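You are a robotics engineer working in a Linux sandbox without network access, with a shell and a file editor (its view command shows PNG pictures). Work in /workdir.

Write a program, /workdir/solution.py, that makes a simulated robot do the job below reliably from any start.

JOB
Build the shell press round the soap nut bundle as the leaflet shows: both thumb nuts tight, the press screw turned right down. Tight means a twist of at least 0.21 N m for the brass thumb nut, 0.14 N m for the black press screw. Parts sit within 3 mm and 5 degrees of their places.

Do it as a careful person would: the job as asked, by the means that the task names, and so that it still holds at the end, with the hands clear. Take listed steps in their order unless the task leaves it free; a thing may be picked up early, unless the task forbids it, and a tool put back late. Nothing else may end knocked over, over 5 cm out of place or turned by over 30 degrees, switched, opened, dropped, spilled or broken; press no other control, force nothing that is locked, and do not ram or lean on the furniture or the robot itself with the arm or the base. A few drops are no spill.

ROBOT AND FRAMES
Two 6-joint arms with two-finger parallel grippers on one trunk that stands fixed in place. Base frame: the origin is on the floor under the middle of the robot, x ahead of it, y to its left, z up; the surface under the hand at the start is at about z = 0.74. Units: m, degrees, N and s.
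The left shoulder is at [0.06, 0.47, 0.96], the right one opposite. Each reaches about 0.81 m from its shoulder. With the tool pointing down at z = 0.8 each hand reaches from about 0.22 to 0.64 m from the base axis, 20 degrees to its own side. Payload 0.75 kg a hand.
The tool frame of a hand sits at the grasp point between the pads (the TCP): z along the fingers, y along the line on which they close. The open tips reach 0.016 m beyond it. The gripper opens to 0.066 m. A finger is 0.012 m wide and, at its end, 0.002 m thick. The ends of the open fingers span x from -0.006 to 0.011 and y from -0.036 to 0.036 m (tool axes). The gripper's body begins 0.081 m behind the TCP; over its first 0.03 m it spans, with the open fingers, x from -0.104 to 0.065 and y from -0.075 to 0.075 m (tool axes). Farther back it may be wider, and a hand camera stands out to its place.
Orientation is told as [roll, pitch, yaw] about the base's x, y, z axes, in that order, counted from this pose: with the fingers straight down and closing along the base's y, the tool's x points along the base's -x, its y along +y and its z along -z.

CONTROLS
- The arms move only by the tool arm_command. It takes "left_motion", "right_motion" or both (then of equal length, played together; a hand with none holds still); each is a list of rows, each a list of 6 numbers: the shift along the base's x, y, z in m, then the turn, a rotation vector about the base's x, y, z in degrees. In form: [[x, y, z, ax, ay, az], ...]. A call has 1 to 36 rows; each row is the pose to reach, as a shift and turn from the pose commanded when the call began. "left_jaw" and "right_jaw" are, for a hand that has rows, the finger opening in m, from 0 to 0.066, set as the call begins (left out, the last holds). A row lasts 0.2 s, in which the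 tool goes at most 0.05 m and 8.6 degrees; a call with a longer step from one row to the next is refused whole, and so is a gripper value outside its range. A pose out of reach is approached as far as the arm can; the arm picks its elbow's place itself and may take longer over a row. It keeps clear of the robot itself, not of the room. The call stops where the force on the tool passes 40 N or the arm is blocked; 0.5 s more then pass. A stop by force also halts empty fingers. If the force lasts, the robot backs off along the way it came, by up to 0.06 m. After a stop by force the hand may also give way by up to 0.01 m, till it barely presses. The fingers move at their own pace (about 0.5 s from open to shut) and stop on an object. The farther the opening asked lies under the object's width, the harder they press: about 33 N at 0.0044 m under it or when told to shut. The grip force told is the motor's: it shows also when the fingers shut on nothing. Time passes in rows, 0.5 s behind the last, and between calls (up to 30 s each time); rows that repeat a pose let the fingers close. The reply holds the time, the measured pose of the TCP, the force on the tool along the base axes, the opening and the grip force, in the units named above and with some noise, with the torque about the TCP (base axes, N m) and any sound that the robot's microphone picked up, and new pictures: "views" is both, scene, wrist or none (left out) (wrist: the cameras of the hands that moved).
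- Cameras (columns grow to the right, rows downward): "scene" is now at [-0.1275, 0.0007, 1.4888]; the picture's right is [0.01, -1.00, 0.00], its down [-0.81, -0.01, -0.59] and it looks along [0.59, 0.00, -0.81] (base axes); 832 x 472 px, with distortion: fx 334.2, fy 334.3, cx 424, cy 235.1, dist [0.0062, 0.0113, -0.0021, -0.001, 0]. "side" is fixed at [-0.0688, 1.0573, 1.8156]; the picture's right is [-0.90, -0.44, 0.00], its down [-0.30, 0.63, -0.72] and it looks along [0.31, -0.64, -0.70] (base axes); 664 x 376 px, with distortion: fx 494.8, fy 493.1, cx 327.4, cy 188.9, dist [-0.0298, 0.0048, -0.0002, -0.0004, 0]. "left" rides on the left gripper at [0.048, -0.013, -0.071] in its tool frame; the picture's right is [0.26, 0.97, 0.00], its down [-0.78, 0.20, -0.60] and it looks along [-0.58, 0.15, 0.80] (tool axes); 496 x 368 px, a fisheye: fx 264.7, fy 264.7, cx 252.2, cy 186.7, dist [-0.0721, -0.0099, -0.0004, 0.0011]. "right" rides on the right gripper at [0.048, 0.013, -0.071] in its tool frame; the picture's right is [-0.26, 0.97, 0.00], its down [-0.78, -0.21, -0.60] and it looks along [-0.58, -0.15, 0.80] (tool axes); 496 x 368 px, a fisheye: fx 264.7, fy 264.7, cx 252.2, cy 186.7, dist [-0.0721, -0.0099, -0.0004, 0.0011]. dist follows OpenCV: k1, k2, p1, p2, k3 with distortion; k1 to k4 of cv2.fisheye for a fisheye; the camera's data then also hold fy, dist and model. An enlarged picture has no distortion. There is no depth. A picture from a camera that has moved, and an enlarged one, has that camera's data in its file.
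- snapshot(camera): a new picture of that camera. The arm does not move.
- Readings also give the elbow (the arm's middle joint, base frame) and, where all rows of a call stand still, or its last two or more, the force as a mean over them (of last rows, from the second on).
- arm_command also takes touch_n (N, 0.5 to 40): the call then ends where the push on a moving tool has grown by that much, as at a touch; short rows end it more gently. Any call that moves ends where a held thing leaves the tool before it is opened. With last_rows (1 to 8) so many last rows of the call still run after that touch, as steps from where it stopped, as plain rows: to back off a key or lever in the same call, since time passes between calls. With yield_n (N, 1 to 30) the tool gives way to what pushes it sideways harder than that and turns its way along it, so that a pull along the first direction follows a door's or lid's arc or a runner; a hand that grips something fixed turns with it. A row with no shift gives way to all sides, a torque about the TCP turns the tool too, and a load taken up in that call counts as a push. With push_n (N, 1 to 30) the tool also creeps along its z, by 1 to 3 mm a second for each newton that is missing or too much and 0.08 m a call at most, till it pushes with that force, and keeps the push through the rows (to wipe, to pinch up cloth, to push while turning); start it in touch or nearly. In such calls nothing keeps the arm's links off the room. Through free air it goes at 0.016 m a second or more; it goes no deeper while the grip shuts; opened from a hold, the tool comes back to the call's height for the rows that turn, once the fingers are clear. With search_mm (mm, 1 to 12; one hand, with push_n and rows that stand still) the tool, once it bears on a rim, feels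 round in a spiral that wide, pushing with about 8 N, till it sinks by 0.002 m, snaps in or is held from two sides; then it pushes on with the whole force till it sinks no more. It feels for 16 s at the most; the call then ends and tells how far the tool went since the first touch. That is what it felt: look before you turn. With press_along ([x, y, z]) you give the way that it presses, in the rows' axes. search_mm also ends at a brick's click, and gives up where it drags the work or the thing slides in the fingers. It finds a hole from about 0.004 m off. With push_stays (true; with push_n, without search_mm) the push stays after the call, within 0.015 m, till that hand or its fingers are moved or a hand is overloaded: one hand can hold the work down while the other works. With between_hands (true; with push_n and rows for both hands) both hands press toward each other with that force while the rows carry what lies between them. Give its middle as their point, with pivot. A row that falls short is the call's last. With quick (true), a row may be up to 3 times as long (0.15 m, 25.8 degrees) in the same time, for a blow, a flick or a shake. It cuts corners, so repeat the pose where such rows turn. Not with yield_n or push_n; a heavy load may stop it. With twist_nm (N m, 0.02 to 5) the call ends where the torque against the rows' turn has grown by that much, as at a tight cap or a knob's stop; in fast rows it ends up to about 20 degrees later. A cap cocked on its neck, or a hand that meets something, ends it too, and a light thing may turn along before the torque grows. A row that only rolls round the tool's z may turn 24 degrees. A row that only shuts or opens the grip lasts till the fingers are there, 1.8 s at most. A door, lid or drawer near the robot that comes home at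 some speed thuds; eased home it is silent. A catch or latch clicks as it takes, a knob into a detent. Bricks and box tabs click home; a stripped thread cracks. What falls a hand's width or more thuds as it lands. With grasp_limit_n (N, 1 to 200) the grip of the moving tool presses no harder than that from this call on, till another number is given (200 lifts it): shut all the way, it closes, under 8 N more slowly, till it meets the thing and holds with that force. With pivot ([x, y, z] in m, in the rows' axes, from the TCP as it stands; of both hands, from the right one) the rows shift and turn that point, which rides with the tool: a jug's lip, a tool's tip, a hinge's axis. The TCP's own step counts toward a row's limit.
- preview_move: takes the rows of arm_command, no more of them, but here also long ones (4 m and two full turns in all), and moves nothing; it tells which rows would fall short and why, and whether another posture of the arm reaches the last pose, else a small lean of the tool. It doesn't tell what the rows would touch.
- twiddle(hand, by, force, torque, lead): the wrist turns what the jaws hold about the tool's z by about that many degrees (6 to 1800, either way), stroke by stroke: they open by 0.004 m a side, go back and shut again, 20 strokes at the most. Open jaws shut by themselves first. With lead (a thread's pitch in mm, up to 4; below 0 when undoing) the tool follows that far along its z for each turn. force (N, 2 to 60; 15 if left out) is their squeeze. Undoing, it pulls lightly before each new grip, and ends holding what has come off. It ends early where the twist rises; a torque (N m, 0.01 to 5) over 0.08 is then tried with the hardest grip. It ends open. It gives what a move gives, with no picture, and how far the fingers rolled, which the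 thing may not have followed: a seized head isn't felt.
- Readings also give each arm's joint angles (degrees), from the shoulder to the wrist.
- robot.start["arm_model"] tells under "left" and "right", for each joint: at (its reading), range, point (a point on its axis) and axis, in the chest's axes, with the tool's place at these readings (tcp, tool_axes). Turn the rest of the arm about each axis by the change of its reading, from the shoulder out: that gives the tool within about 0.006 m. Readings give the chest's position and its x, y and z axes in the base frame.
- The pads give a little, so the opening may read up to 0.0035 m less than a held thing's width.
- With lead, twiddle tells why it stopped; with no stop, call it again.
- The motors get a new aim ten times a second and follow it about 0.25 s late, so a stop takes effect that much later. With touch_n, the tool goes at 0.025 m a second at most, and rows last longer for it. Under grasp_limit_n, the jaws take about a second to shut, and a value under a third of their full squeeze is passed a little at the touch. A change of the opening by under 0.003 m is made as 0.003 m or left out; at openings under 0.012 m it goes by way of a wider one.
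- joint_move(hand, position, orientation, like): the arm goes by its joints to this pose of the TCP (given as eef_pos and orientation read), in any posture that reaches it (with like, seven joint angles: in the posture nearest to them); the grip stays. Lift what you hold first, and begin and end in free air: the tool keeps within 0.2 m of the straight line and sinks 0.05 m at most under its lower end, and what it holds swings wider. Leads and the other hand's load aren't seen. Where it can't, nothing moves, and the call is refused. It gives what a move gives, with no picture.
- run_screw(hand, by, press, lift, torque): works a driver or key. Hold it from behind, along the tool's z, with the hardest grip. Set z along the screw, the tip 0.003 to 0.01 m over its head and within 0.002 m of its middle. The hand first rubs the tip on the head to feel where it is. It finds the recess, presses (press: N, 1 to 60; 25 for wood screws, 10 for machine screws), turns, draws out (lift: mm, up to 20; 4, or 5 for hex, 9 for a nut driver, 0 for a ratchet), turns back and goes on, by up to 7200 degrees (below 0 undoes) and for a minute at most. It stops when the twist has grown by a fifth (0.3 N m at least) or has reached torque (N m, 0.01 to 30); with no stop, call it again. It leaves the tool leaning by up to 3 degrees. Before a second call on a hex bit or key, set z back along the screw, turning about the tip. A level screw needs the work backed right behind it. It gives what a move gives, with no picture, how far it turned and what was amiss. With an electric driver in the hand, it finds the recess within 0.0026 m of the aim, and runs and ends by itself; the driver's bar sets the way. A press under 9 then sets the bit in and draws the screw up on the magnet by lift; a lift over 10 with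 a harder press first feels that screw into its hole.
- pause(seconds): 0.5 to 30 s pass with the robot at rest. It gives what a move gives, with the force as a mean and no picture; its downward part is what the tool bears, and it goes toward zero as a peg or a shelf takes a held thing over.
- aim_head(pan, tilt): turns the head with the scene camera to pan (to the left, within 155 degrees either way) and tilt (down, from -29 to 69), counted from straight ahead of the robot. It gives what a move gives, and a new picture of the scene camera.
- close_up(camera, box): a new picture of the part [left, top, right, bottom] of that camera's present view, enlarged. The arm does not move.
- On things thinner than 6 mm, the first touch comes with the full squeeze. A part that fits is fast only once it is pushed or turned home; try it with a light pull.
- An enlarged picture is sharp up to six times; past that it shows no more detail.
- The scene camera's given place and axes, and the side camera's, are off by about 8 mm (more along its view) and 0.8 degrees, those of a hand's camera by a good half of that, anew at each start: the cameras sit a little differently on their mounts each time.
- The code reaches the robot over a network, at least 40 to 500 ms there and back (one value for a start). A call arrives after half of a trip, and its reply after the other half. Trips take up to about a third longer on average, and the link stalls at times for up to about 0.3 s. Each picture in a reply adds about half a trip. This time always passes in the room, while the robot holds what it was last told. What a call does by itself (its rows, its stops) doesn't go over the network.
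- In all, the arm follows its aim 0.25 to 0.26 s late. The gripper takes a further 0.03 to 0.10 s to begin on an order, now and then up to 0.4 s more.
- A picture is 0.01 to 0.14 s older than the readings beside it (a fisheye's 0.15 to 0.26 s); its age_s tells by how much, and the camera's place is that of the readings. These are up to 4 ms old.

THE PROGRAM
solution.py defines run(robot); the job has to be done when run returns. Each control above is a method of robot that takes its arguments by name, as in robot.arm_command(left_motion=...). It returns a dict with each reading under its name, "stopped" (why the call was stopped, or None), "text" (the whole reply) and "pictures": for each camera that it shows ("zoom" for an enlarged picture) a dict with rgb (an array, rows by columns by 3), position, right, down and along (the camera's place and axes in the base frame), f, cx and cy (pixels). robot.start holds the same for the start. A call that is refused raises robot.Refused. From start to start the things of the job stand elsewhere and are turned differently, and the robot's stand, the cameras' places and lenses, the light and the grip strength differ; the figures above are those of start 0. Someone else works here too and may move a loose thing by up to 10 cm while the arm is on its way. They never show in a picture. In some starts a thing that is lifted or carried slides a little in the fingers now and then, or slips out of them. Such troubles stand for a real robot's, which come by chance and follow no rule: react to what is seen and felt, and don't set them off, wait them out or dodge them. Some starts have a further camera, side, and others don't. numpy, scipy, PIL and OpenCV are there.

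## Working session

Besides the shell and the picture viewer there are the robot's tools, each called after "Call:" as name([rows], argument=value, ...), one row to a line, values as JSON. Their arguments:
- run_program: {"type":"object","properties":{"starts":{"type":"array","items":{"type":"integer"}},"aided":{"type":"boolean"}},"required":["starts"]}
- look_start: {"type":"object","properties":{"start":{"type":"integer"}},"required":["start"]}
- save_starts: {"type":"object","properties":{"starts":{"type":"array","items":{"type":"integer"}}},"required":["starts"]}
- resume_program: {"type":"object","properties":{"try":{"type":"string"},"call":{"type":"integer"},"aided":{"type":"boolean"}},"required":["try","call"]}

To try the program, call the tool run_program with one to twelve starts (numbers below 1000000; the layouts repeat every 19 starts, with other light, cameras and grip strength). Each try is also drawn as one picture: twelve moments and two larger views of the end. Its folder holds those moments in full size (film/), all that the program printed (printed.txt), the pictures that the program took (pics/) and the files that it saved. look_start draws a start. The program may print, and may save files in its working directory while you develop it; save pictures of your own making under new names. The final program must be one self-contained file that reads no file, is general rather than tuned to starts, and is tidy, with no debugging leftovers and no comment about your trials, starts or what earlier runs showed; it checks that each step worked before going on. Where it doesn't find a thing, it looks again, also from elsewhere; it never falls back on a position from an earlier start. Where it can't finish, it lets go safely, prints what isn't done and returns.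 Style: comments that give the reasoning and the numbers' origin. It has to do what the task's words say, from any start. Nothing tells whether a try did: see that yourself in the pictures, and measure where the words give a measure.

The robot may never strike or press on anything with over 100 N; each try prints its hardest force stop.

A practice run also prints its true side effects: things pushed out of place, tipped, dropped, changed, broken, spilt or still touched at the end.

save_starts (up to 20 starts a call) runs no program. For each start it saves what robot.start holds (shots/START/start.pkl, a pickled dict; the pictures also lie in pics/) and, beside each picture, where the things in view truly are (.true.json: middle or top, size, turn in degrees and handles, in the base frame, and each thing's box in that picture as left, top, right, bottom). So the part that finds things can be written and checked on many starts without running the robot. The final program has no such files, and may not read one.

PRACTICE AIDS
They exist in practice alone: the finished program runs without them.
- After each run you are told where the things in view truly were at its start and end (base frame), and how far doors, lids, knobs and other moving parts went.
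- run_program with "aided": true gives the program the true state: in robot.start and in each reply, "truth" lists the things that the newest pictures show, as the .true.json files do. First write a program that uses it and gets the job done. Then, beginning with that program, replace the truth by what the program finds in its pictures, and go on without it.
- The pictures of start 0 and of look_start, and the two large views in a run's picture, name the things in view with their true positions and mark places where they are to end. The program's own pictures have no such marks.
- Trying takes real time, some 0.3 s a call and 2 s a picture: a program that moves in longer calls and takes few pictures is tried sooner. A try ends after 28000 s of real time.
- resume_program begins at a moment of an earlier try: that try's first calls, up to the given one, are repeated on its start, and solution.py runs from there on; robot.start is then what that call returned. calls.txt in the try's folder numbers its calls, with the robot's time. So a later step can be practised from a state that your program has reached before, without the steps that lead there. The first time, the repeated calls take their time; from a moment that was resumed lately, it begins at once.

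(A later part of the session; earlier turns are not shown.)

```bash
cd /workdir && cat src/cell.py
```

```text
# ----------------------------------------------------------------------------
# What is where, and how a hand can get at it
# ----------------------------------------------------------------------------

PAD = np.array([1, 0, 13]) * MM  # where the fingertips bear on a part, in the tool's axes
LEANS = (0, 8, -8, 15, -15, 22, -22, 30, -30, 38, -38, 45, -45, 52, 58)  # degrees between tool and part


class Part(Body):
    """A loose part. Given in mm: its width, the height at which it is gripped, its seat on the frame, and
    how far above the seat it first meets its mate. lean is how many degrees the tool may lean to fit it."""

    def __init__(self, name, shape, width, grip, seat, entry, lean):
        super().__init__(name, shape)
        self.width, self.grip, self.entry, self.lean = width * MM, grip * MM, entry * MM, lean
        self.seat = pose(np.array(seat) * MM)
        self.top = shape.skin[:, 2].max()
        self.opening = min(self.width + 24 * MM, Arm.OPEN)
        self.any_turn = name != 'bridge'
        self.found = self.fitted = False

    def grasp(self, turn, lean):
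        """The tool's pose in the part's axes; the jaws always close square to the part's axis."""
        axes = tool_axes(turn, lean * DEG)
        return pose(UP * self.grip - axes @ PAD, axes)

    def like(self, goal, near):
        """The goal, turned about its axis as close to near as the part's symmetry allows."""
        turn = heading(goal[:3, :3].T @ swing(near[:3, 2], goal[:3, 2]) @ near[:3, 0])
        return goal @ pose(axes=about_z(turn if self.any_turn else round(turn / math.pi) * math.pi))


def kit():
    """The parts in the leaflet's order. Each seat is the sum of the heights of what lies under it."""
    nut = nut_shape()
    return [Part('cup', cup_shape(), 59, 32, (0, 0, 14), 4.8, 22),
            Part('sieve', sieve_shape(), 59, 11.5, (0, 0, 52), 6, 15),
            Part('basket', basket_shape(), 48, 36, (0, 0, 62), 6, 22),
            Part('bundle', bundle_shape(), 39, 16, (0, 0, 62), 48, 15),
            Part('ram', ram_shape(), 18, 24.5, (0, 0, 92), 18, 15),
            Part('bridge', bridge_shape(), 30, 7, (0, 0, 128.6), 21.4, 15),
            Part('nut', nut, 27.6, 10, (66, 0, 140.6), 9.4, 0),
            Part('nut', nut, 27.6, 10, (-66, 0, 140.6), 9.4, 0),
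            Part('screw', screw_shape(), 43, 44.5, (0, 0, 122), 20, 0)]


class Cell:
    """The things on the table and the arms among them."""

    def __init__(self, arms):
        self.arms = arms
        self.board, self.frame, self.parts = Body('board', board_shape()), Body('frame', frame_shape()), kit()
        self.leaflet = Body('leaflet', Shape().block((-240, 180, 0), (240, 400, 350)), parent=self.board)
        # The table, and the box round the arms' base plate that the robot keeps its hands out of. preview_move
        # shows that box to end at x = 168 and z = 840; the rest is for the error of the arms' readings.
        self.room = Body('room', Shape().block((-500, -1000, 0), (1500, 1000, TABLE / MM))
                         .block((-500, -600, 0), (185, 600, 845)))

    def standing(self):
        """Everything whose place is known and that no hand holds."""
        held = [arm.held for arm in self.arms]
        return [self.board, self.frame] + [part for part in self.parts if part.found and part not in held]

    def scenery(self):
        """Everything that can hide something."""
        return self.standing() + [body for arm in self.arms for body in (*arm.fingers, arm.held) if body]

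    def obstacles(self, but=None):
        return [body for body in self.standing()[1:] if body is not but]

    def gaps(self, bodies, obstacles):
        """The clearance of each of the bodies from the fixtures (first) and from each of the obstacles."""
        table = []
        for body in bodies:
            fixed = min(other.shape.distance(apply(inv(other.pose) @ body.pose, body.shape.skin))
                        for other in (self.room, self.board, self.leaflet))
            table.append([fixed] + [gap(body, other) for other in obstacles])
        return np.array(table)

    def crowding(self, arm, T, way, opening, obstacles):
        """A cost for how near the hand comes to things at T and on its way there; infinite if it hits them."""
        worst = np.min([self.gaps(arm.stand_ins(shifted(T, way * share), opening), obstacles)
                        for share in (0, 0.5, 1)], axis=0) / MM
        bulk, fingers = worst[:2], worst[2:]
        if bulk.min() < 6 or fingers.min() < 0.3:
            return math.inf
        return ((np.maximum(25 - bulk, 0) / 10) ** 2).sum() + ((np.maximum(12 - fingers, 0) / 8) ** 2).sum()

    def best_grip(self, arm, part, place, lean, rise=0.0):
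        """The cost and pose of the best way for this arm to hold the part at a place with this lean.

        With a rise the part is lowered that far to the place; otherwise the hand comes along its fingers.
        """
        offers = []
        for turn in np.arange(0, 360, 10 if part.any_turn else 180) * DEG:
            T = place @ part.grasp(turn, lean)
            way = UP * rise if rise else -T[:3, 2] * 50 * MM
            strain = arm.strain(T) if T[2, 2] < -0.35 else math.inf
            if strain < math.inf:
                offers.append((max(strain, arm.strain(shifted(T, way))), T, way))
        best, obstacles = (math.inf, None), self.obstacles(but=part)
        for strain, T, way in sorted(offers, key=lambda offer: offer[0]):
            if strain >= best[0]:
                break
            cost = strain + self.crowding(arm, T, way, part.opening, obstacles)
            if cost < best[0]:
                best = cost, T
        return best[0] + (lean / 20) ** 2, best[1]

    def release_place(self, part):
        """Where the hand lets go of a part. The fingers do not fit into the basket with the bundle, and what
        has a thread is only set on it."""
        above = {'bundle': 37 * MM, 'nut': part.entry - 2 * MM, 'screw': part.entry - 2 * MM}.get(part.name, 0)
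        return shifted(self.frame.pose @ part.seat, UP * above)

    def fitting_grips(self, part):
        place = self.release_place(part)
        rise = (self.frame.pose @ part.seat)[2, 3] + part.entry + 10 * MM - place[2, 3]
        grips = {(arm, lean): self.best_grip(arm, part, place, lean, rise)
                 for arm in self.arms for lean in LEANS if abs(lean) <= part.lean}
        return {key: grip for key, grip in grips.items() if grip[0] < math.inf}

    def free_places(self, part):
        """Flat places where the part can stand clear of everything else, the roomiest and nearest first."""
        middle = self.board.position
        others = self.obstacles(but=part)
        offers = []
        for xy in grid((0.26, middle[1] - 0.28), (middle[0] + 0.06, middle[1] + 0.28), 35 * MM):
            for axes in [np.eye(3)] if part.any_turn else [about_z(a * DEG) for a in (0, 45, 90, 135)]:
                trial = Body('trial', part.shape, pose((*xy, surface(self.board, xy)), axes))
                skin = apply(trial.pose, part.shape.skin)
                inside = inside_board(self.board, skin)
                if inside.min() < 8 * MM and inside.max() > -8 * MM:
                    continue
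                room = min([gap(trial, other, 0.06) for other in others] + [skin[:, 0].min() - 0.19]
                           + [self.board.shape.distance(apply(inv(self.board.pose), skin[skin[:, 2] < 0.77] + UP * 4 * MM))
                              * 1000])
                if room > 25 * MM:
                    offers.append((np.linalg.norm(xy - (0.36, 0)) / 0.15 - min(room, 0.06) / 0.02, trial.pose))
        return [T for _, T in sorted(offers, key=lambda offer: offer[0])]

    def plan(self, part, regrip=False):
        """How to move the part next: arm, lean, the hand's pose at the part, the part's next place (None for
        its seat) and the hand's pose there. If no one grip serves both ends, it is set down in between."""
        fits = self.fitting_grips(part)
        pick = functools.cache(lambda arm, lean: self.best_grip(arm, part, part.pose, lean))
        offers = [(pick(*key)[0] + cost, *key, pick(*key)[1], None, T) for key, (cost, T) in fits.items()]
        if regrip or min((offer[0] for offer in offers), default=math.inf) == math.inf:
            offers = []
            picks = sorted(((arm, lean) for arm in self.arms for lean in LEANS), key=lambda key: pick(*key)[0])
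            picks = [key for key in picks if pick(*key)[0] < math.inf][:6]
            for place in self.free_places(part):
                at = functools.cache(lambda arm, lean: self.best_grip(arm, part, place, lean))
                onward = min((at(*key)[0] + cost for key, (cost, _) in fits.items() if abs(key[1]) < 10), default=math.inf)
                if onward < math.inf:
                    offers += [(pick(*key)[0] + at(*key)[0] + onward, *key, pick(*key)[1], place, at(*key)[1])
                               for key in picks if at(*key)[0] < math.inf]
                if len({id(offer[4]) for offer in offers}) >= 6:
                    break
        best = min(offers, key=lambda offer: offer[0], default=[math.inf])
        if best[0] == math.inf:
            raise Setback('no arm can bring the %s to its place' % part.name)
        return best[1:]

    def route(self, arm, T, opening):
        """Joint angles that take the hand up, over everything and down to T."""
        load = arm.held and (arm.held.shape, arm.held.local)
        other = next(other for other in self.arms if other is not arm)
        obstacles, start = self.obstacles() + other.stand_ins(other.hand.pose, other.opening), arm.hand.pose

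        def clearance(path):
            poses = [arm.error.true(arm.linkage.forward(q)) for q in path]
            return min(self.gaps(arm.stand_ins(at, opening, load), obstacles).min() for at in poses)

        wanted = 22 * MM
        first, last = (min(clearance([q]), wanted) - 3 * MM for q in (arm.expected, arm.joints_for(T)))
        offers = []
        for height in min(start[2, 3], T[2, 3]) + np.arange(0, 0.3, 0.03):
            up, over = (arm.linkage.drawn_in(shifted(at, UP * max(height - at[2, 3], 0)),
                                             max(arm.linkage.stretch(at), 0.95)) for at in (start, T))
            rising, falling = arm.straight(up), arm.straight(T, over)
            steps = np.linalg.norm(difference(over, up) * np.repeat([1, 0.1], 3)) / 0.02
            across = list(np.linspace(rising[-1], arm.joints_for(over), 3 + int(steps))[1:])
            spare = clearance(across) - wanted
            if spare > -15 * MM:
                spare = min(spare, clearance(rising) - first, clearance(falling) - last)
            offers.append((spare, rising + across + falling))
            if spare > 0:
                break
        spare, path = max(offers, key=lambda offer: offer[0])
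        if spare < -12 * MM:
            raise Setback('the %s hand has no clear way' % arm.name)
        return path

    def post_grips(self, arm, post):
        """The ways for an arm to hold a post of the frame, low down so that dragging does not tip it."""
        grips = []
        for height, lean, aside in itertools.product((70, 82), (24, 30, 37, 45, 55), (0, 12, -12)):
            way = (post, height * MM, lean * DEG, aside * DEG)
            T = post_grip(self.frame.pose, arm, *way)
            if arm.strain(T) < math.inf:
                cost = arm.strain(T) + self.crowding(arm, T, -T[:3, 2] * 50 * MM, 40 * MM, self.obstacles())
                grips.append((cost + (height - 70) / 10, way))
        return sorted(grip for grip in grips if grip[0] < math.inf)

    def can_drag(self, frame, ways):
        """Whether, with the frame at that pose, the hands on its posts are in reach and clear of things."""
        trial, hands = Body('frame', self.frame.shape, frame), []
        for arm, way in ways.items():
            T = post_grip(frame, arm, *way)
            hands.append(arm.stand_ins(T, 40 * MM))
            gaps = self.gaps(hands[-1], [trial] + self.standing()[2:])
            if arm.strain(T) == math.inf or gaps[:2].min() < 4 * MM or gaps[2:].min() < 0:
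                return False
        return len(hands) == 1 or min(gap(a, b) for a, b in itertools.product(*hands)) > 12 * MM

    def station(self, post):
        """Where the frame is to stand, with this post to the left and clear of parts that jut over the board.

        Where it is delivered, an upright hand does not reach it. Between the robot and the board both arms
        reach over it, and the right one over both posts.
        """
        offers = []
        for y in (-0.04, -0.025, -0.055, -0.01):
            trial = Body('trial', self.frame.shape, pose((0.26, y, TABLE), about_z(post * math.pi / 2)))
            offers.append((min([gap(trial, part) for part in self.standing()[2:]] + [15 * MM]), trial.pose))
        return max(offers, key=lambda offer: offer[0])[1]

    def plan_drag(self):
        """The hands' grips on the posts and the frame's goal. Best are two hands that can go all the way."""
        left, right = self.arms
        grips = {(arm, post): self.post_grips(arm, post) for arm in self.arms for post in (1, -1)}
        offers = []
        for post in (1, -1):
            goal = self.station(post)
            change = difference(goal, self.frame.pose)
            turning, stages = 8 * abs(change[5]), [nudged(self.frame.pose, change * k / 8) for k in range(1, 9)]

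            def stages_lost(arm, way):
                return len(list(itertools.dropwhile(lambda stage: self.can_drag(stage, {arm: way}), stages)))

            def costs(arm, held):
                return sorted((cost + 2.5 * stages_lost(arm, way), way) for cost, way in grips[arm, held])[:12]

            lefts, rights = costs(left, post), costs(right, -post)
            offers += [(turning + a + b, {left: one, right: other}, goal) for a, one in lefts for b, other in rights]
            offers += [(turning + cost + 100, {arm: way}, goal) for arm, ways in ((left, lefts), (right, rights))
                       for cost, way in ways]
        for _, ways, goal in sorted(offers, key=lambda offer: offer[0]):
            if self.can_drag(self.frame.pose, ways):
                return ways, goal
        raise Setback('no hand reaches a post of the frame')


def post_grip(frame, arm, post, height, lean, aside):
    """The hand on a post, leaning away from its shoulder; the post lies well inside the fingertips."""
    at = apply(frame, (post * POST, 0, height))
    return pose(at, tool_axes(heading(at - arm.linkage.shoulder) + aside, lean)) @ pose((0, 0, 3 * MM))
```

```bash
cd /workdir && cat src/parts.py src/kin.py
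```

```text
# ----------------------------------------------------------------------------
# The kit and the gripper. Sizes are in mm, measured on the parts; each part's origin is the
# middle of its underside.
# ----------------------------------------------------------------------------

TABLE = 0.740
BOARD_TOP = TABLE + 8 * MM
BOARD_HALF = np.array([300, 145]) * MM
POST = 66 * MM  # from the frame's middle to either post


def board_shape():
    shape = Shape(2 * math.pi).box((-300, -145, 0), (300, 145, 8), 2, step=4)
    for x in (165, 235):  # the bridge's rests
        shape.box((x - 4, -103, 8), (x + 4, -67, 18))
    holder = [(13, 8), (10, 8), (10, 30), (6.5, 30), (6.5, 9)]
    return shape.lathe(holder, at=(200, 80)).tube(6.5, 10, 8, 30, at=(200, 80))


def frame_shape():
    shape = Shape(math.pi).box((-88, -52, 0), (88, 52, 14), 3)
    ring = [(39, 14), (34.4, 14), (34.4, 18.8), (31.3, 18.8), (30.3, 17.8), (30.3, 14), (0, 14)]
    shape.lathe(ring, skip=(1, 3)).tube(30.3, 34.4, 14, 18.4)
    post = [(12, 14), (7, 14), (7, 128.6), (4, 128.6), (4, 148.8), (2.8, 150), (0, 150)]
    for x in (-66, 66):
        shape.lathe(post, at=(x, 0), skip=(3, 4)).tube(0, 7, 14, 128.6, (x, 0)).tube(0, 4, 128.6, 149.3, (x, 0))
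    return shape


def cup_shape():
    profile = [(0, 0), (29.5, 0), (29.5, 44), (26.5, 44), (26.5, 3)]
    return Shape().lathe(profile).tube(26.5, 29.5, 0, 44).tube(0, 29.5, 0, 3)


def sieve_shape():
    profile = [(0, 0), (24.4, 0), (25.8, 1.4), (25.8, 6), (29.5, 6), (29.5, 16), (25.7, 16), (24.5, 14.8),
               (24.5, 10), (0, 10)]
    return Shape().lathe(profile, skip=(2, 3)).tube(24.9, 29.5, 6, 16).tube(0, 25, 0, 10)


def basket_shape():
    profile = [(22.4, 5), (22.4, 0), (24, 0), (24, 48), (22.4, 48), (22.4, 5)]
    return Shape().lathe(profile, skip=(1,)).tube(22.4, 24, 0, 48)


def bundle_shape():
    barrel = [(0, 0), (14.8, 0), (18.6, 5), (19.8, 12.5), (19.1, 21.8), (16.5, 27), (9, 30), (0, 30)]
    shape = Shape().lathe(barrel, smooth=True).lathe([(9, 30), (7.5, 30), (5.3, 30), (0, 30)])
    return shape.tube(0, 19, 5, 22).tube(0, 15.5, 0, 27.5).tube(0, 9, 27.5, 30)


def ram_shape():
    profile = [(0, 0), (21, 0), (21, 8), (9, 8), (9, 29), (8, 30), (0, 30)]
    return Shape().lathe(profile, skip=(4,)).tube(0, 21, 0, 8).tube(0, 9, 8, 29.5)


def bridge_shape():
    shape = Shape(math.pi).box((-82, -15, 0), (82, 15, 12))
    for x in (-66, 66):
        shape.lathe([(7, 12), (4.4, 12), (4.4, 11)], at=(x, 0))
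    return shape.lathe([(11, 12), (11, 13.4), (7.6, 13.4), (6.3, 12.2), (6.3, 11)], skip=(2,))


def nut_shape():
    profile = [(4.3, 1), (4.3, 0), (7.5, 0), (7.5, 5), (13.8, 5), (13.8, 14), (4.3, 14), (4.3, 13)]
    return Shape().lathe(profile).tube(0, 13.8, 5, 14).tube(0, 7.5, 0, 5)


def screw_shape():
    shape = Shape(math.pi / 3).lathe([(0, 0), (4.6, 0), (5.9, 1.3), (5.9, 38.3)], skip=(2,)).tube(0, 5.9, 0, 38.3)
    # The knob has six lobes, one of them on the x axis, and a 1 mm chamfer on top.
    a = np.arange(72) * math.pi / 36
    out = np.c_[np.cos(a), np.sin(a), 0 * a]
    r = 21.1 + 1.9 * np.cos(6 * a)[:, None]
    tangents = unit(np.cross(UP, out) * r - out * 6 * 1.9 * np.sin(6 * a)[:, None])
    normals = np.cross(tangents, UP)
    shape.add(out * r + UP * 38.3, tangents, normals, -UP, True)
    shape.add(out * r + UP * 49, tangents, normals, unit(normals + UP), False)
    shape.add(out * (r - 1) + UP * 50, tangents, unit(normals + UP), UP, True)
    for lobe in out[::12]:
        shape.tube(0, 6, 38.3, 49.3, lobe[:2] * 17)
    return shape.tube(0, 19.2, 38.3, 49.3)


def finger_shape(side):
    """In the tool's axes with the jaws shut. Three straight edges outline it in the hand's camera."""
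    mirror = np.array([1, side, 1])
    corners = [(x, y, z) for xs, ys, z in (((-1.2, 8.7), (0, 2), 16), ((-23, 21), (6, 28), -45),
                                           ((-23, 23), (4, 28), -81)) for x in xs for y in ys]
    shape = Shape().hull(np.array(corners) * mirror)
    for a, b in (((8.7, 0, 16), (-1.2, 0, 16)), ((-1.2, 0, 16), (-17.6, 4.5, -30)), ((8.7, 1.9, 16), (13.9, 13.2, -10))):
        shape.line(mirror * a, mirror * b, (1, 0, -1), (1, 0, -1), step=1)
    return shape


def palm_shape(side):
    """The finger rail, the wrist, the unused camera on one side and the fisheye on the other."""
    shape = Shape().block((-30, -75, -111), (30, 75, -81)).block((-35, -45, -235), (35, 45, -111))
    return shape.block((-104, -25, -145), (-30, 25, -81)).block((30, 13 * side - 12, -95), (66, 13 * side + 12, -66))


# ----------------------------------------------------------------------------
# The arms
# ----------------------------------------------------------------------------

class Setback(Exception):
    """A step did not go as it should."""


def about_y(angle):
    c, s = math.cos(angle), math.sin(angle)
    return np.array([[c, 0, s], [0, 1, 0], [-s, 0, c]])


def about_z(angle):
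    c, s = math.cos(angle), math.sin(angle)
    return np.array([[c, -s, 0], [s, c, 0], [0, 0, 1]])


def tool_axes(azimuth, lean=0.0, roll=0.0):
    """Fingers leaning out of the vertical towards azimuth, then rolled about their own axis."""
    return about_z(azimuth) @ about_y(-lean) @ about_z(roll) @ DOWN


class Linkage:
    """Shoulder yaw and pitch, elbow, forearm roll, wrist pitch and tool roll, from the robot's arm model."""

    def __init__(self, model, chest):
        points = apply(chest, model['point'])
        self.shoulder, elbow, wrist = points[1], points[3], points[5]
        self.upper = np.linalg.norm(elbow - self.shoulder)
        self.fore = np.linalg.norm(wrist - elbow)
        self.hand = np.linalg.norm(apply(chest, model['tcp']) - wrist)

    def span(self, T):
        """From the shoulder to the wrist."""
        return T[:3, 3] - self.hand * T[:3, 2] - self.shoulder

    def stretch(self, T):
        return np.linalg.norm(self.span(T)) / (self.upper + self.fore)

    def drawn_in(self, T, stretch):
        """T, moved level towards the shoulder if it would stretch the arm more than that."""
        span = self.span(T)
        room = math.sqrt(max((stretch * (self.upper + self.fore)) ** 2 - span[2] ** 2, 0.01))
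        return shifted(T, -unit(span * (1, 1, 0)) * max(np.linalg.norm(span[:2]) - room, 0))

    def angles(self, T):
        span, a, b = self.span(T), self.upper, self.fore
        c = np.clip(np.linalg.norm(span), 0.1, 0.999 * (a + b))
        pitch = angle_between(span, UP) - math.acos((a * a + c * c - b * b) / (2 * a * c))
        elbow = math.acos((c * c - a * a - b * b) / (2 * a * b))
        rest = (about_z(heading(span)) @ about_y(pitch + elbow)).T @ T[:3, :3]
        side = 1 if rest[0, 2] >= 0 else -1  # of the two wrist postures, the one with less forearm roll
        roll, bend = heading(side * rest[:, 2]), side * angle_between(rest[:, 2], UP)
        return np.array([heading(span), pitch, elbow, roll, bend,
                         heading(((about_z(roll) @ about_y(bend)).T @ rest)[:, 0])])

    def chain(self, q):
        """The tool's pose, the joints' axes, and a point on each axis."""
        yawed = about_z(q[0])
        forearm = yawed @ about_y(q[1] + q[2]) @ about_z(q[3])
        tool = forearm @ about_y(q[4]) @ about_z(q[5])
        elbow = self.shoulder + self.upper * (yawed @ about_y(q[1]))[:, 2]
        wrist = elbow + self.fore * forearm[:, 2]
        axes = np.array([UP, yawed[:, 1], yawed[:, 1], forearm[:, 2], forearm[:, 1], tool[:, 2]])
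        points = np.array([self.shoulder, self.shoulder, elbow, wrist, wrist, wrist])
        return pose(wrist + self.hand * tool[:, 2], tool), axes, points

    def forward(self, q):
        return self.chain(q)[0]

    def jacobian(self, q):
        T, axes, points = self.chain(q)
        return np.c_[np.cross(axes, T[:3, 3] - points), axes].T

    def play(self, q):
        """Half the width of each joint's friction band; the shoulder's grows with the weight it holds out."""
        out = self.upper * math.sin(q[1]) + self.fore * math.sin(q[1] + q[2])
        return np.array([0.08, max(1.5 * out - 0.05, 0.3), 0.2, 0.15, 0.08, 0.05]) * DEG


class ReadingError:
    """Where the hand truly is, given what the motors read, learnt from looks at known things.

    A Gaussian process: fixed offsets of the joints and of the head camera's world, which carry over
    to any posture, and a rest that holds only near the posture where it was seen.
    """

    JOINTS = np.array([0.5, 0.8, 1.0, 1.5, 1.5, 2.5]) * DEG
    REST = np.repeat([1.5 * MM, 0.35 * DEG], 3)

    def __init__(self, linkage):
        self.linkage = linkage
        self.seen = []  # the read pose, the error found there and its covariance
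        self.solve()

    def causes(self, read):
        world = freedom((10, 10, 2), (0.1, 0.1, 0.8), about=-read[:3, 3])
        return np.c_[self.linkage.jacobian(self.linkage.angles(read)) * self.JOINTS, world]

    def kernel(self, read):
        apart = (((self.poses[:, :3, 3] - read[:3, 3]) / 0.2) ** 2
                 + ((self.poses[:, :3, 2] - read[:3, 2]) / 0.7) ** 2).sum(axis=1)
        return self.causes(read) @ self.all_causes.T + np.kron(np.exp(-0.5 * apart), np.diag(self.REST ** 2))

    def solve(self):
        self.poses = np.array([read for read, _, _ in self.seen]).reshape(-1, 4, 4)
        self.all_causes = np.vstack([np.zeros((0, 12))] + [self.causes(read) for read in self.poses])
        gram = np.vstack([np.zeros((0, len(self.all_causes)))] + [self.kernel(read) for read in self.poses])
        for k, (_, _, covariance) in enumerate(self.seen):
            # Older looks were at other things, whose own places are a little off; the newest one rules.
            aged = np.diag(self.REST ** 2) * (0.4 if k < len(self.seen) - 1 else 0.001)
            gram[6 * k:6 * k + 6, 6 * k:6 * k + 6] += covariance + aged
        self.precision = np.linalg.inv(gram)
        self.weights = self.precision @ np.ravel([error for _, error, _ in self.seen])

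    def learn(self, read, true, covariance):
        self.seen = self.seen[-29:] + [(read, difference(true, read), covariance)]
        self.solve()

    def true(self, read):
        return nudged(read, self.kernel(read) @ self.weights)

    def read(self, true):
        read = true
        for _ in range(3):
            read = nudged(read, difference(true, self.true(read)))
        return read

    def doubt(self, read):
        """How far the true pose may be from the predicted one, as columns of one-sigma changes."""
        causes, kernel = self.causes(read), self.kernel(read)
        return np.linalg.cholesky(causes @ causes.T + np.diag(2 * self.REST ** 2) - kernel @ self.precision @ kernel.T)
```

```bash
cd /workdir && cat src/geom.py
```

```text
import copy
import functools
import itertools
import math

import cv2
import numpy as np
from scipy.ndimage import gaussian_filter1d
from scipy.spatial import ConvexHull
from scipy.spatial.transform import Rotation

MM = 0.001
DEG = math.pi / 180
UP = np.array([0.0, 0.0, 1.0])
DOWN = np.diag([-1.0, 1.0, -1.0])  # the tool's axes at orientation [0, 0, 0]
DIRECTIONS = 12  # edge directions told apart


# ----------------------------------------------------------------------------
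# Poses are 4x4 matrices; lengths are metres and angles radians unless marked.
# ----------------------------------------------------------------------------

def unit(v):
    v = np.asarray(v, float)
    return v / (np.linalg.norm(v, axis=-1, keepdims=True) + 1e-12)


def rot(vector):
    return Rotation.from_rotvec(np.asarray(vector, float)).as_matrix()


def rotvec(matrix):
    return Rotation.from_matrix(matrix[:3, :3]).as_rotvec()


def pose(position=(0, 0, 0), axes=None):
    T = np.eye(4)
    T[:3, 3] = position
    if axes is not None:
        T[:3, :3] = axes
    return T


def inv(T):
    return pose(-T[:3, :3].T @ T[:3, 3], T[:3, :3].T)


def apply(T, points):
    return np.asarray(points, float) @ T[:3, :3].T + T[:3, 3]


def nudged(T, change):
    """T shifted by change[:3] and turned about its own origin by change[3:]."""
    return pose(T[:3, 3] + change[:3], rot(change[3:6]) @ T[:3, :3])


def difference(T, reference):
    """The change that nudges reference onto T."""
    return np.r_[T[:3, 3] - reference[:3, 3], rotvec(T[:3, :3] @ reference[:3, :3].T)]


def shifted(T, shift):
    return pose(T[:3, 3] + shift, T[:3, :3])


def swing(a, b):
    """The smallest rotation that takes direction a to direction b."""
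    a, b = unit(a), unit(b)
    axis = np.cross(a, b)
    return rot(unit(axis) * math.atan2(np.linalg.norm(axis), a @ b))


def angle_between(a, b):
    return math.acos(np.clip(unit(a) @ unit(b), -1, 1))


def heading(v):
    return math.atan2(v[1], v[0])


def wrap(angle):
    return (angle + math.pi) % (2 * math.pi) - math.pi


# ----------------------------------------------------------------------------
# Shapes: the edges that a camera sees of a thing, and the solids that hide them.
# ----------------------------------------------------------------------------

class Shape:
    """Built in millimetres, kept in metres."""

    STEP = 2.0  # mm between edge samples

    def __init__(self, period=None):
        """period: the turn about z after which it looks the same again; None if it is round."""
        self.round = period is None
        self.period = period or 2 * math.pi
        self.turns = 1 if self.round else round(period / (7.5 * DEG if period > 2 else 20 * DEG))
        self.edges = np.zeros((0, 13))  # point, tangent, both faces' normals, 1 if a crease
        self.cones = []                 # x, y, r0, z0, r1, z1: their outline depends on the eye
        self.tubes = []                 # x, y, inner r, outer r, z0, z1
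        self.hulls = []                 # half-spaces of convex solids
        self.skins = []                 # points on each solid, for clearances and silhouettes

    def add(self, points, tangents, first, second, crease):
        columns = [np.broadcast_to(c, points.shape) for c in (points * MM, tangents, first, second)]
        self.edges = np.vstack([self.edges, np.c_[np.hstack(columns), np.full(len(points), crease)]])

    def lathe(self, profile, at=(0, 0), skip=(), smooth=False):
        """A turned surface; the (r, z) profile runs with the material on its left."""
        profile = np.array(profile, float)
        along = unit(np.diff(profile, axis=0))
        normals = np.c_[along[:, 1], -along[:, 0]]
        for i in range(1, len(profile) - 1):
            if i in skip:
                continue
            r, z = profile[i]
            a = np.linspace(0, 2 * math.pi, max(24, int(2 * math.pi * r / self.STEP)), endpoint=False)
            out = np.c_[np.cos(a), np.sin(a), 0 * a]
            faces = [out * n[0] + UP * n[1] for n in normals[i - 1:i + 1]]
            self.add(out * r + [*at, z], np.cross(UP, out), *faces, not smooth)
        for (r0, z0), (r1, z1) in zip(profile, profile[1:]):
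            if z1 - z0 > 1.5:
                self.cones.append(np.array([*at, r0, z0, r1, z1]) * MM)
        return self

    def tube(self, inner, outer, z0, z1, at=(0, 0)):
        self.tubes.append(np.array([*at, inner, outer, z0, z1]) * MM)
        a = np.linspace(0, 2 * math.pi, max(8, int(outer)), endpoint=False)
        heights = np.linspace(z0, z1, 2 + int((z1 - z0) / 8))
        self.skins.append(np.vstack([np.c_[at[0] + outer * np.cos(a), at[1] + outer * np.sin(a), z + 0 * a]
                                     for z in heights]) * MM)
        return self

    def hull(self, points):
        points = np.array(points, float) * MM
        planes = np.unique(ConvexHull(points).equations.round(7), axis=0)
        on = np.abs(points @ planes[:, :3].T + planes[:, 3]) < 1e-6
        ribs = [np.linspace(points[i], points[j], 2 + int(np.linalg.norm(points[i] - points[j]) / (8 * MM)))
                for i, j in itertools.combinations(range(len(points)), 2) if (on[i] & on[j]).sum() > 1]
        self.hulls.append(planes)
        self.skins.append(np.unique(np.vstack(ribs).round(6), axis=0))
        return self

    def skin(self):
        return np.vstack(self.skins)

    def middle(self):
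        return (self.skin.min(axis=0) + self.skin.max(axis=0)) / 2

    def radius(self):
        return np.linalg.norm(self.skin - self.middle, axis=1).max()

    def distance(self, points):
        """How far the nearest of the points is from the solids at least; below zero if inside."""
        gaps = [(points @ planes[:, :3].T + planes[:, 3]).max(axis=1).min() for planes in self.hulls]
        for x, y, inner, outer, z0, z1 in self.tubes:
            r = np.hypot(points[:, 0] - x, points[:, 1] - y)
            sideways = np.maximum(r - outer, inner - r) if inner else r - outer
            gaps.append(np.maximum(sideways, np.maximum(z0 - points[:, 2], points[:, 2] - z1)).min())
        return min(gaps)

    def line(self, a, b, first, second, step=None, crease=True):
        a, b = np.array(a, float), np.array(b, float)
        n = max(2, int(np.linalg.norm(b - a) / (step or self.STEP)))
        self.add(a + np.outer((np.arange(n) + 0.5) / n, b - a), unit(b - a), unit(first), unit(second), crease)
        return self

    def box(self, low, high, radius=0.0, step=None):
        """A block; rounded edges only show where they are its outline, at one of three facets."""
        bounds = np.array([low, high], float)
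        axes = np.eye(3)
        facets = np.linspace(0, math.pi / 2, 4 if radius else 2)
        for k, s, t in itertools.product(range(3), (0, 1), (0, 1)):
            i, j = (k + 1) % 3, (k + 2) % 3
            u, v = axes[i] * (2 * s - 1), axes[j] * (2 * t - 1)
            middle = axes[i] * bounds[s, i] + axes[j] * bounds[t, j] - radius * (u + v)
            normals = [u * math.cos(a) + v * math.sin(a) for a in facets]
            for first, second in zip(normals, normals[1:]):
                at = middle + radius * unit(first + second)
                self.line(at + axes[k] * (low[k] + radius), at + axes[k] * (high[k] - radius),
                          first, second, step, crease=not radius)
        return self.block(bounds[0] + 0.3 * radius, bounds[1] - 0.3 * radius)

    def block(self, low, high):
        return self.hull(list(itertools.product(*zip(low, high))))

    def outline(self, eye):
        """Points, tangents and facing flags of all edges as seen from eye."""
        e = self.edges
        towards = eye - e[:, :3]
        first = np.einsum('ij,ij->i', towards, e[:, 6:9]) > 0
        second = np.einsum('ij,ij->i', towards, e[:, 9:12]) > 0
        points, tangents = [e[:, :3]], [e[:, 3:6]]
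        facing = [np.where(e[:, 12] > 0, first | second, first ^ second)]
        for x, y, r0, z0, r1, z1 in self.cones:
            flat = eye[:2] - (x, y)
            cosine = (r0 + (r1 - r0) * (eye[2] - z0) / (z1 - z0)) / (np.linalg.norm(flat) + 1e-9)
            n = max(1, round((z1 - z0) / MM / self.STEP))
            for side in (-1, 1):
                a = heading(flat) + side * math.acos(np.clip(cosine, -1, 1))
                low = np.array([x + r0 * math.cos(a), y + r0 * math.sin(a), z0])
                high = np.array([x + r1 * math.cos(a), y + r1 * math.sin(a), z1])
                points.append(low + np.outer((np.arange(n) + 0.5) / n, high - low))
                tangents.append(np.tile(unit(high - low), (n, 1)))
                facing.append(np.full(n, abs(cosine) < 1))
        return np.vstack(points), np.vstack(tangents), np.concatenate(facing)

    def hides(self, points, eye, grow):
        """Which of the points this shape, grown by so much, hides from eye."""
        ray = eye - points
        ray[np.abs(ray) < 1e-9] = 1e-9
        hidden = np.zeros(len(points), bool)
        for planes in self.hulls:
            slope = ray @ planes[:, :3].T + 1e-12
            t = (grow - planes[:, 3] - points @ planes[:, :3].T) / slope
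            enter = np.where(slope < 0, t, 0).max(axis=1)
            leave = np.where(slope > 0, t, 1).min(axis=1)
            hidden |= np.maximum(enter, 0) < np.minimum(leave, 1)
        for x, y, inner, outer, z0, z1 in self.tubes:
            ta, tb = (z0 - grow - points[:, 2]) / ray[:, 2], (z1 + grow - points[:, 2]) / ray[:, 2]
            flat = points[:, :2] - (x, y)
            speed = (ray[:, :2] ** 2).sum(axis=1)
            middle = -(flat * ray[:, :2]).sum(axis=1) / speed
            miss = (flat ** 2).sum(axis=1) - middle ** 2 * speed
            half = np.sqrt(np.maximum((outer + grow) ** 2 - miss, 0) / speed)
            enter = np.maximum(np.maximum(np.minimum(ta, tb), middle - half), 0)
            leave = np.minimum(np.minimum(np.maximum(ta, tb), middle + half), 1)
            bore = np.sqrt(np.maximum((inner - grow) ** 2 - miss, 0) / speed) if inner > max(grow, 0) else 0
            hidden |= (enter < leave) & ((enter < middle - bore) | (leave > middle + bore))
        return hidden


# ----------------------------------------------------------------------------
# Pictures
# ----------------------------------------------------------------------------

class Picture:
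    def __init__(self, data):
        self.rgb = np.asarray(data['rgb'])
        axes = np.array([data['right'], data['down'], data['along']], float).T
        self.told = pose(data['position'], Rotation.from_matrix(axes).as_matrix())
        self.focal = np.array([data['f'], data.get('fy', data['f'])], float)
        self.centre = np.array([data['cx'], data['cy']]) - 0.5  # told from the first pixel's corner
        self.model, self.dist = data.get('model'), data.get('dist')
        self.size = np.array(self.rgb.shape[1::-1])
        # The square root evens out the contrast of edges in light and in shade.
        self.tone = cv2.GaussianBlur(np.sqrt(self.rgb.astype(np.float32) * 255 + 400), (0, 0), 0.6)
        self.find_edges()

    def around(self, pixel, half):
        """The square part of the picture round a pixel."""
        left, top = np.clip(pixel - half, 0, self.size - 20).astype(int)
        part = copy.copy(self)
        part.tone = self.tone[top:top + 2 * int(half), left:left + 2 * int(half)]
        part.centre, part.size = self.centre - (left, top), np.array(part.tone.shape[1::-1])
        part.edges = self.edges[:, top:top + 2 * int(half), left:left + 2 * int(half)]
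        part.measure_edges()
        return part

    def project(self, points):
        """Pixels of points given in the camera's axes."""
        flat = points[..., :2] / np.maximum(points[..., 2:], 1e-4)
        r2 = (flat ** 2).sum(axis=-1, keepdims=True)
        if self.model == 'fisheye':
            r = np.sqrt(r2) + 1e-9
            a = np.arctan(r)
            flat = flat / r * a * (1 + sum(k * a ** (2 * i + 2) for i, k in enumerate(self.dist)))
        elif self.model:
            k1, k2, p1, p2, k3 = self.dist
            tangential = np.array([p2, p1])
            flat = flat * (1 + r2 * (k1 + r2 * (k2 + r2 * k3)) + 2 * (flat @ tangential)[..., None]) + r2 * tangential
        return flat * self.focal + self.centre

    def shows(self, points, margin=3):
        pixels = self.project(points)
        ahead = unit(points)[..., 2] > 0.52  # the fisheye's image circle ends 60 degrees off its axis
        return ahead & (pixels > margin).all(axis=-1) & (pixels < self.size - 1 - margin).all(axis=-1)

    def sample(self, pixels, image=None):
        grid = np.ascontiguousarray(pixels, np.float32)
        return cv2.remap(self.tone if image is None else image, grid, None, cv2.INTER_LINEAR,
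                         borderMode=cv2.BORDER_REPLICATE)

    def find_edges(self):
        """One layer of edge pixels for each direction; the thresholds follow the picture's grain."""
        smooth = cv2.GaussianBlur(self.tone, (0, 0), 0.7)
        gx, gy = (cv2.Sobel(smooth, cv2.CV_32F, *order) / 8 for order in ((1, 0), (0, 1)))
        xx, yy, xy = (np.einsum('ijk,ijk->ij', a, b) for a, b in ((gx, gx), (gy, gy), (gx, gy)))
        direction = 0.5 * np.arctan2(2 * xy, xx - yy)
        strength = np.sqrt(0.5 * (xx + yy + np.hypot(xx - yy, 2 * xy)))
        self.grain = max(float(np.percentile(np.append(strength[strength > 0.02], 0), 35)), 0.25)
        dx, dy = ((30 * strength * f(direction)).astype(np.int16) for f in (np.cos, np.sin))
        weak = max(3 * self.grain, 1.2)
        found = cv2.Canny(dx, dy, 30 * weak, 30 * 2 * weak, L2gradient=True) > 0
        self.edges = np.zeros((DIRECTIONS, *found.shape), bool)
        for k, layer in enumerate(self.edges):
            layer[found] = np.abs(np.cos(direction[found] - k * math.pi / DIRECTIONS)) > math.cos(16 * DEG)
        self.measure_edges()

    def measure_edges(self):
        distances = (cv2.distanceTransform((~layer).astype(np.uint8), cv2.DIST_L2, 5) for layer in self.edges)
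        self.edge_distance = [np.minimum(distance, 200).astype(np.float16) for distance in distances]

    def edge_credit(self, tolerance):
        """Near 1 on an edge of the right direction, less what clutter would earn there by chance."""
        credit = np.empty(self.edges.shape, np.float32)
        for k, distance in enumerate(self.edge_distance):
            near = cv2.exp(-0.5 * np.minimum(distance.astype(np.float32) / np.float32(tolerance), 6) ** 2)
            credit[k] = near - 0.7 * cv2.blur(near, (int(10 * tolerance + 20),) * 2)
        credit[:, [0, -1]] = credit[:, :, [0, -1]] = 0  # what falls outside the picture is looked up here
        return credit

    def look_up(self, credit, pixels, layer):
        x = np.clip(pixels[..., 0] + 0.5, 0, self.size[0] - 1).astype(np.int32)
        y = np.clip(pixels[..., 1] + 0.5, 0, self.size[1] - 1).astype(np.int32)
        return credit[layer, y, x]

    def edges_across(self, pixels, normals, reach, keep=5):
        """The strongest edges on a short line across each predicted edge: offsets and weights."""
        steps = np.arange(-reach - 2, reach + 2.1, 0.5)
        line = pixels[:, None] + steps[:, None] * normals[:, None]
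        tangents = (normals @ [[0, 1], [-1, 0]])[:, None]
        lanes = [self.sample(line + k * tangents) for k in (-2, -1, 0, 1, 2)]
        across = np.linalg.norm(gaussian_filter1d(sum(lanes) / 5, 1.2, axis=1, order=1), axis=2) * 2
        along = np.linalg.norm(lanes[3] + lanes[4] - lanes[0] - lanes[1], axis=2) / 6
        low, mid, high = across[:, :-2], across[:, 1:-1], across[:, 2:]
        offsets = steps[1:-1] + 0.25 * (low - high) / np.minimum(low + high - 2 * mid, -1e-6)
        contrast = np.maximum(mid - 1.2 * self.grain, 0)
        weights = contrast / (contrast + 1.5) * np.exp(-6 * (along[:, 1:-1] / (mid + 1e-6)) ** 2)
        weights *= (mid > low) & (mid >= high) & (np.abs(steps[1:-1]) <= reach)
        best = np.argsort(-weights, axis=1)[:, :keep]
        return np.take_along_axis(offsets, best, 1), np.take_along_axis(weights, best, 1)
```

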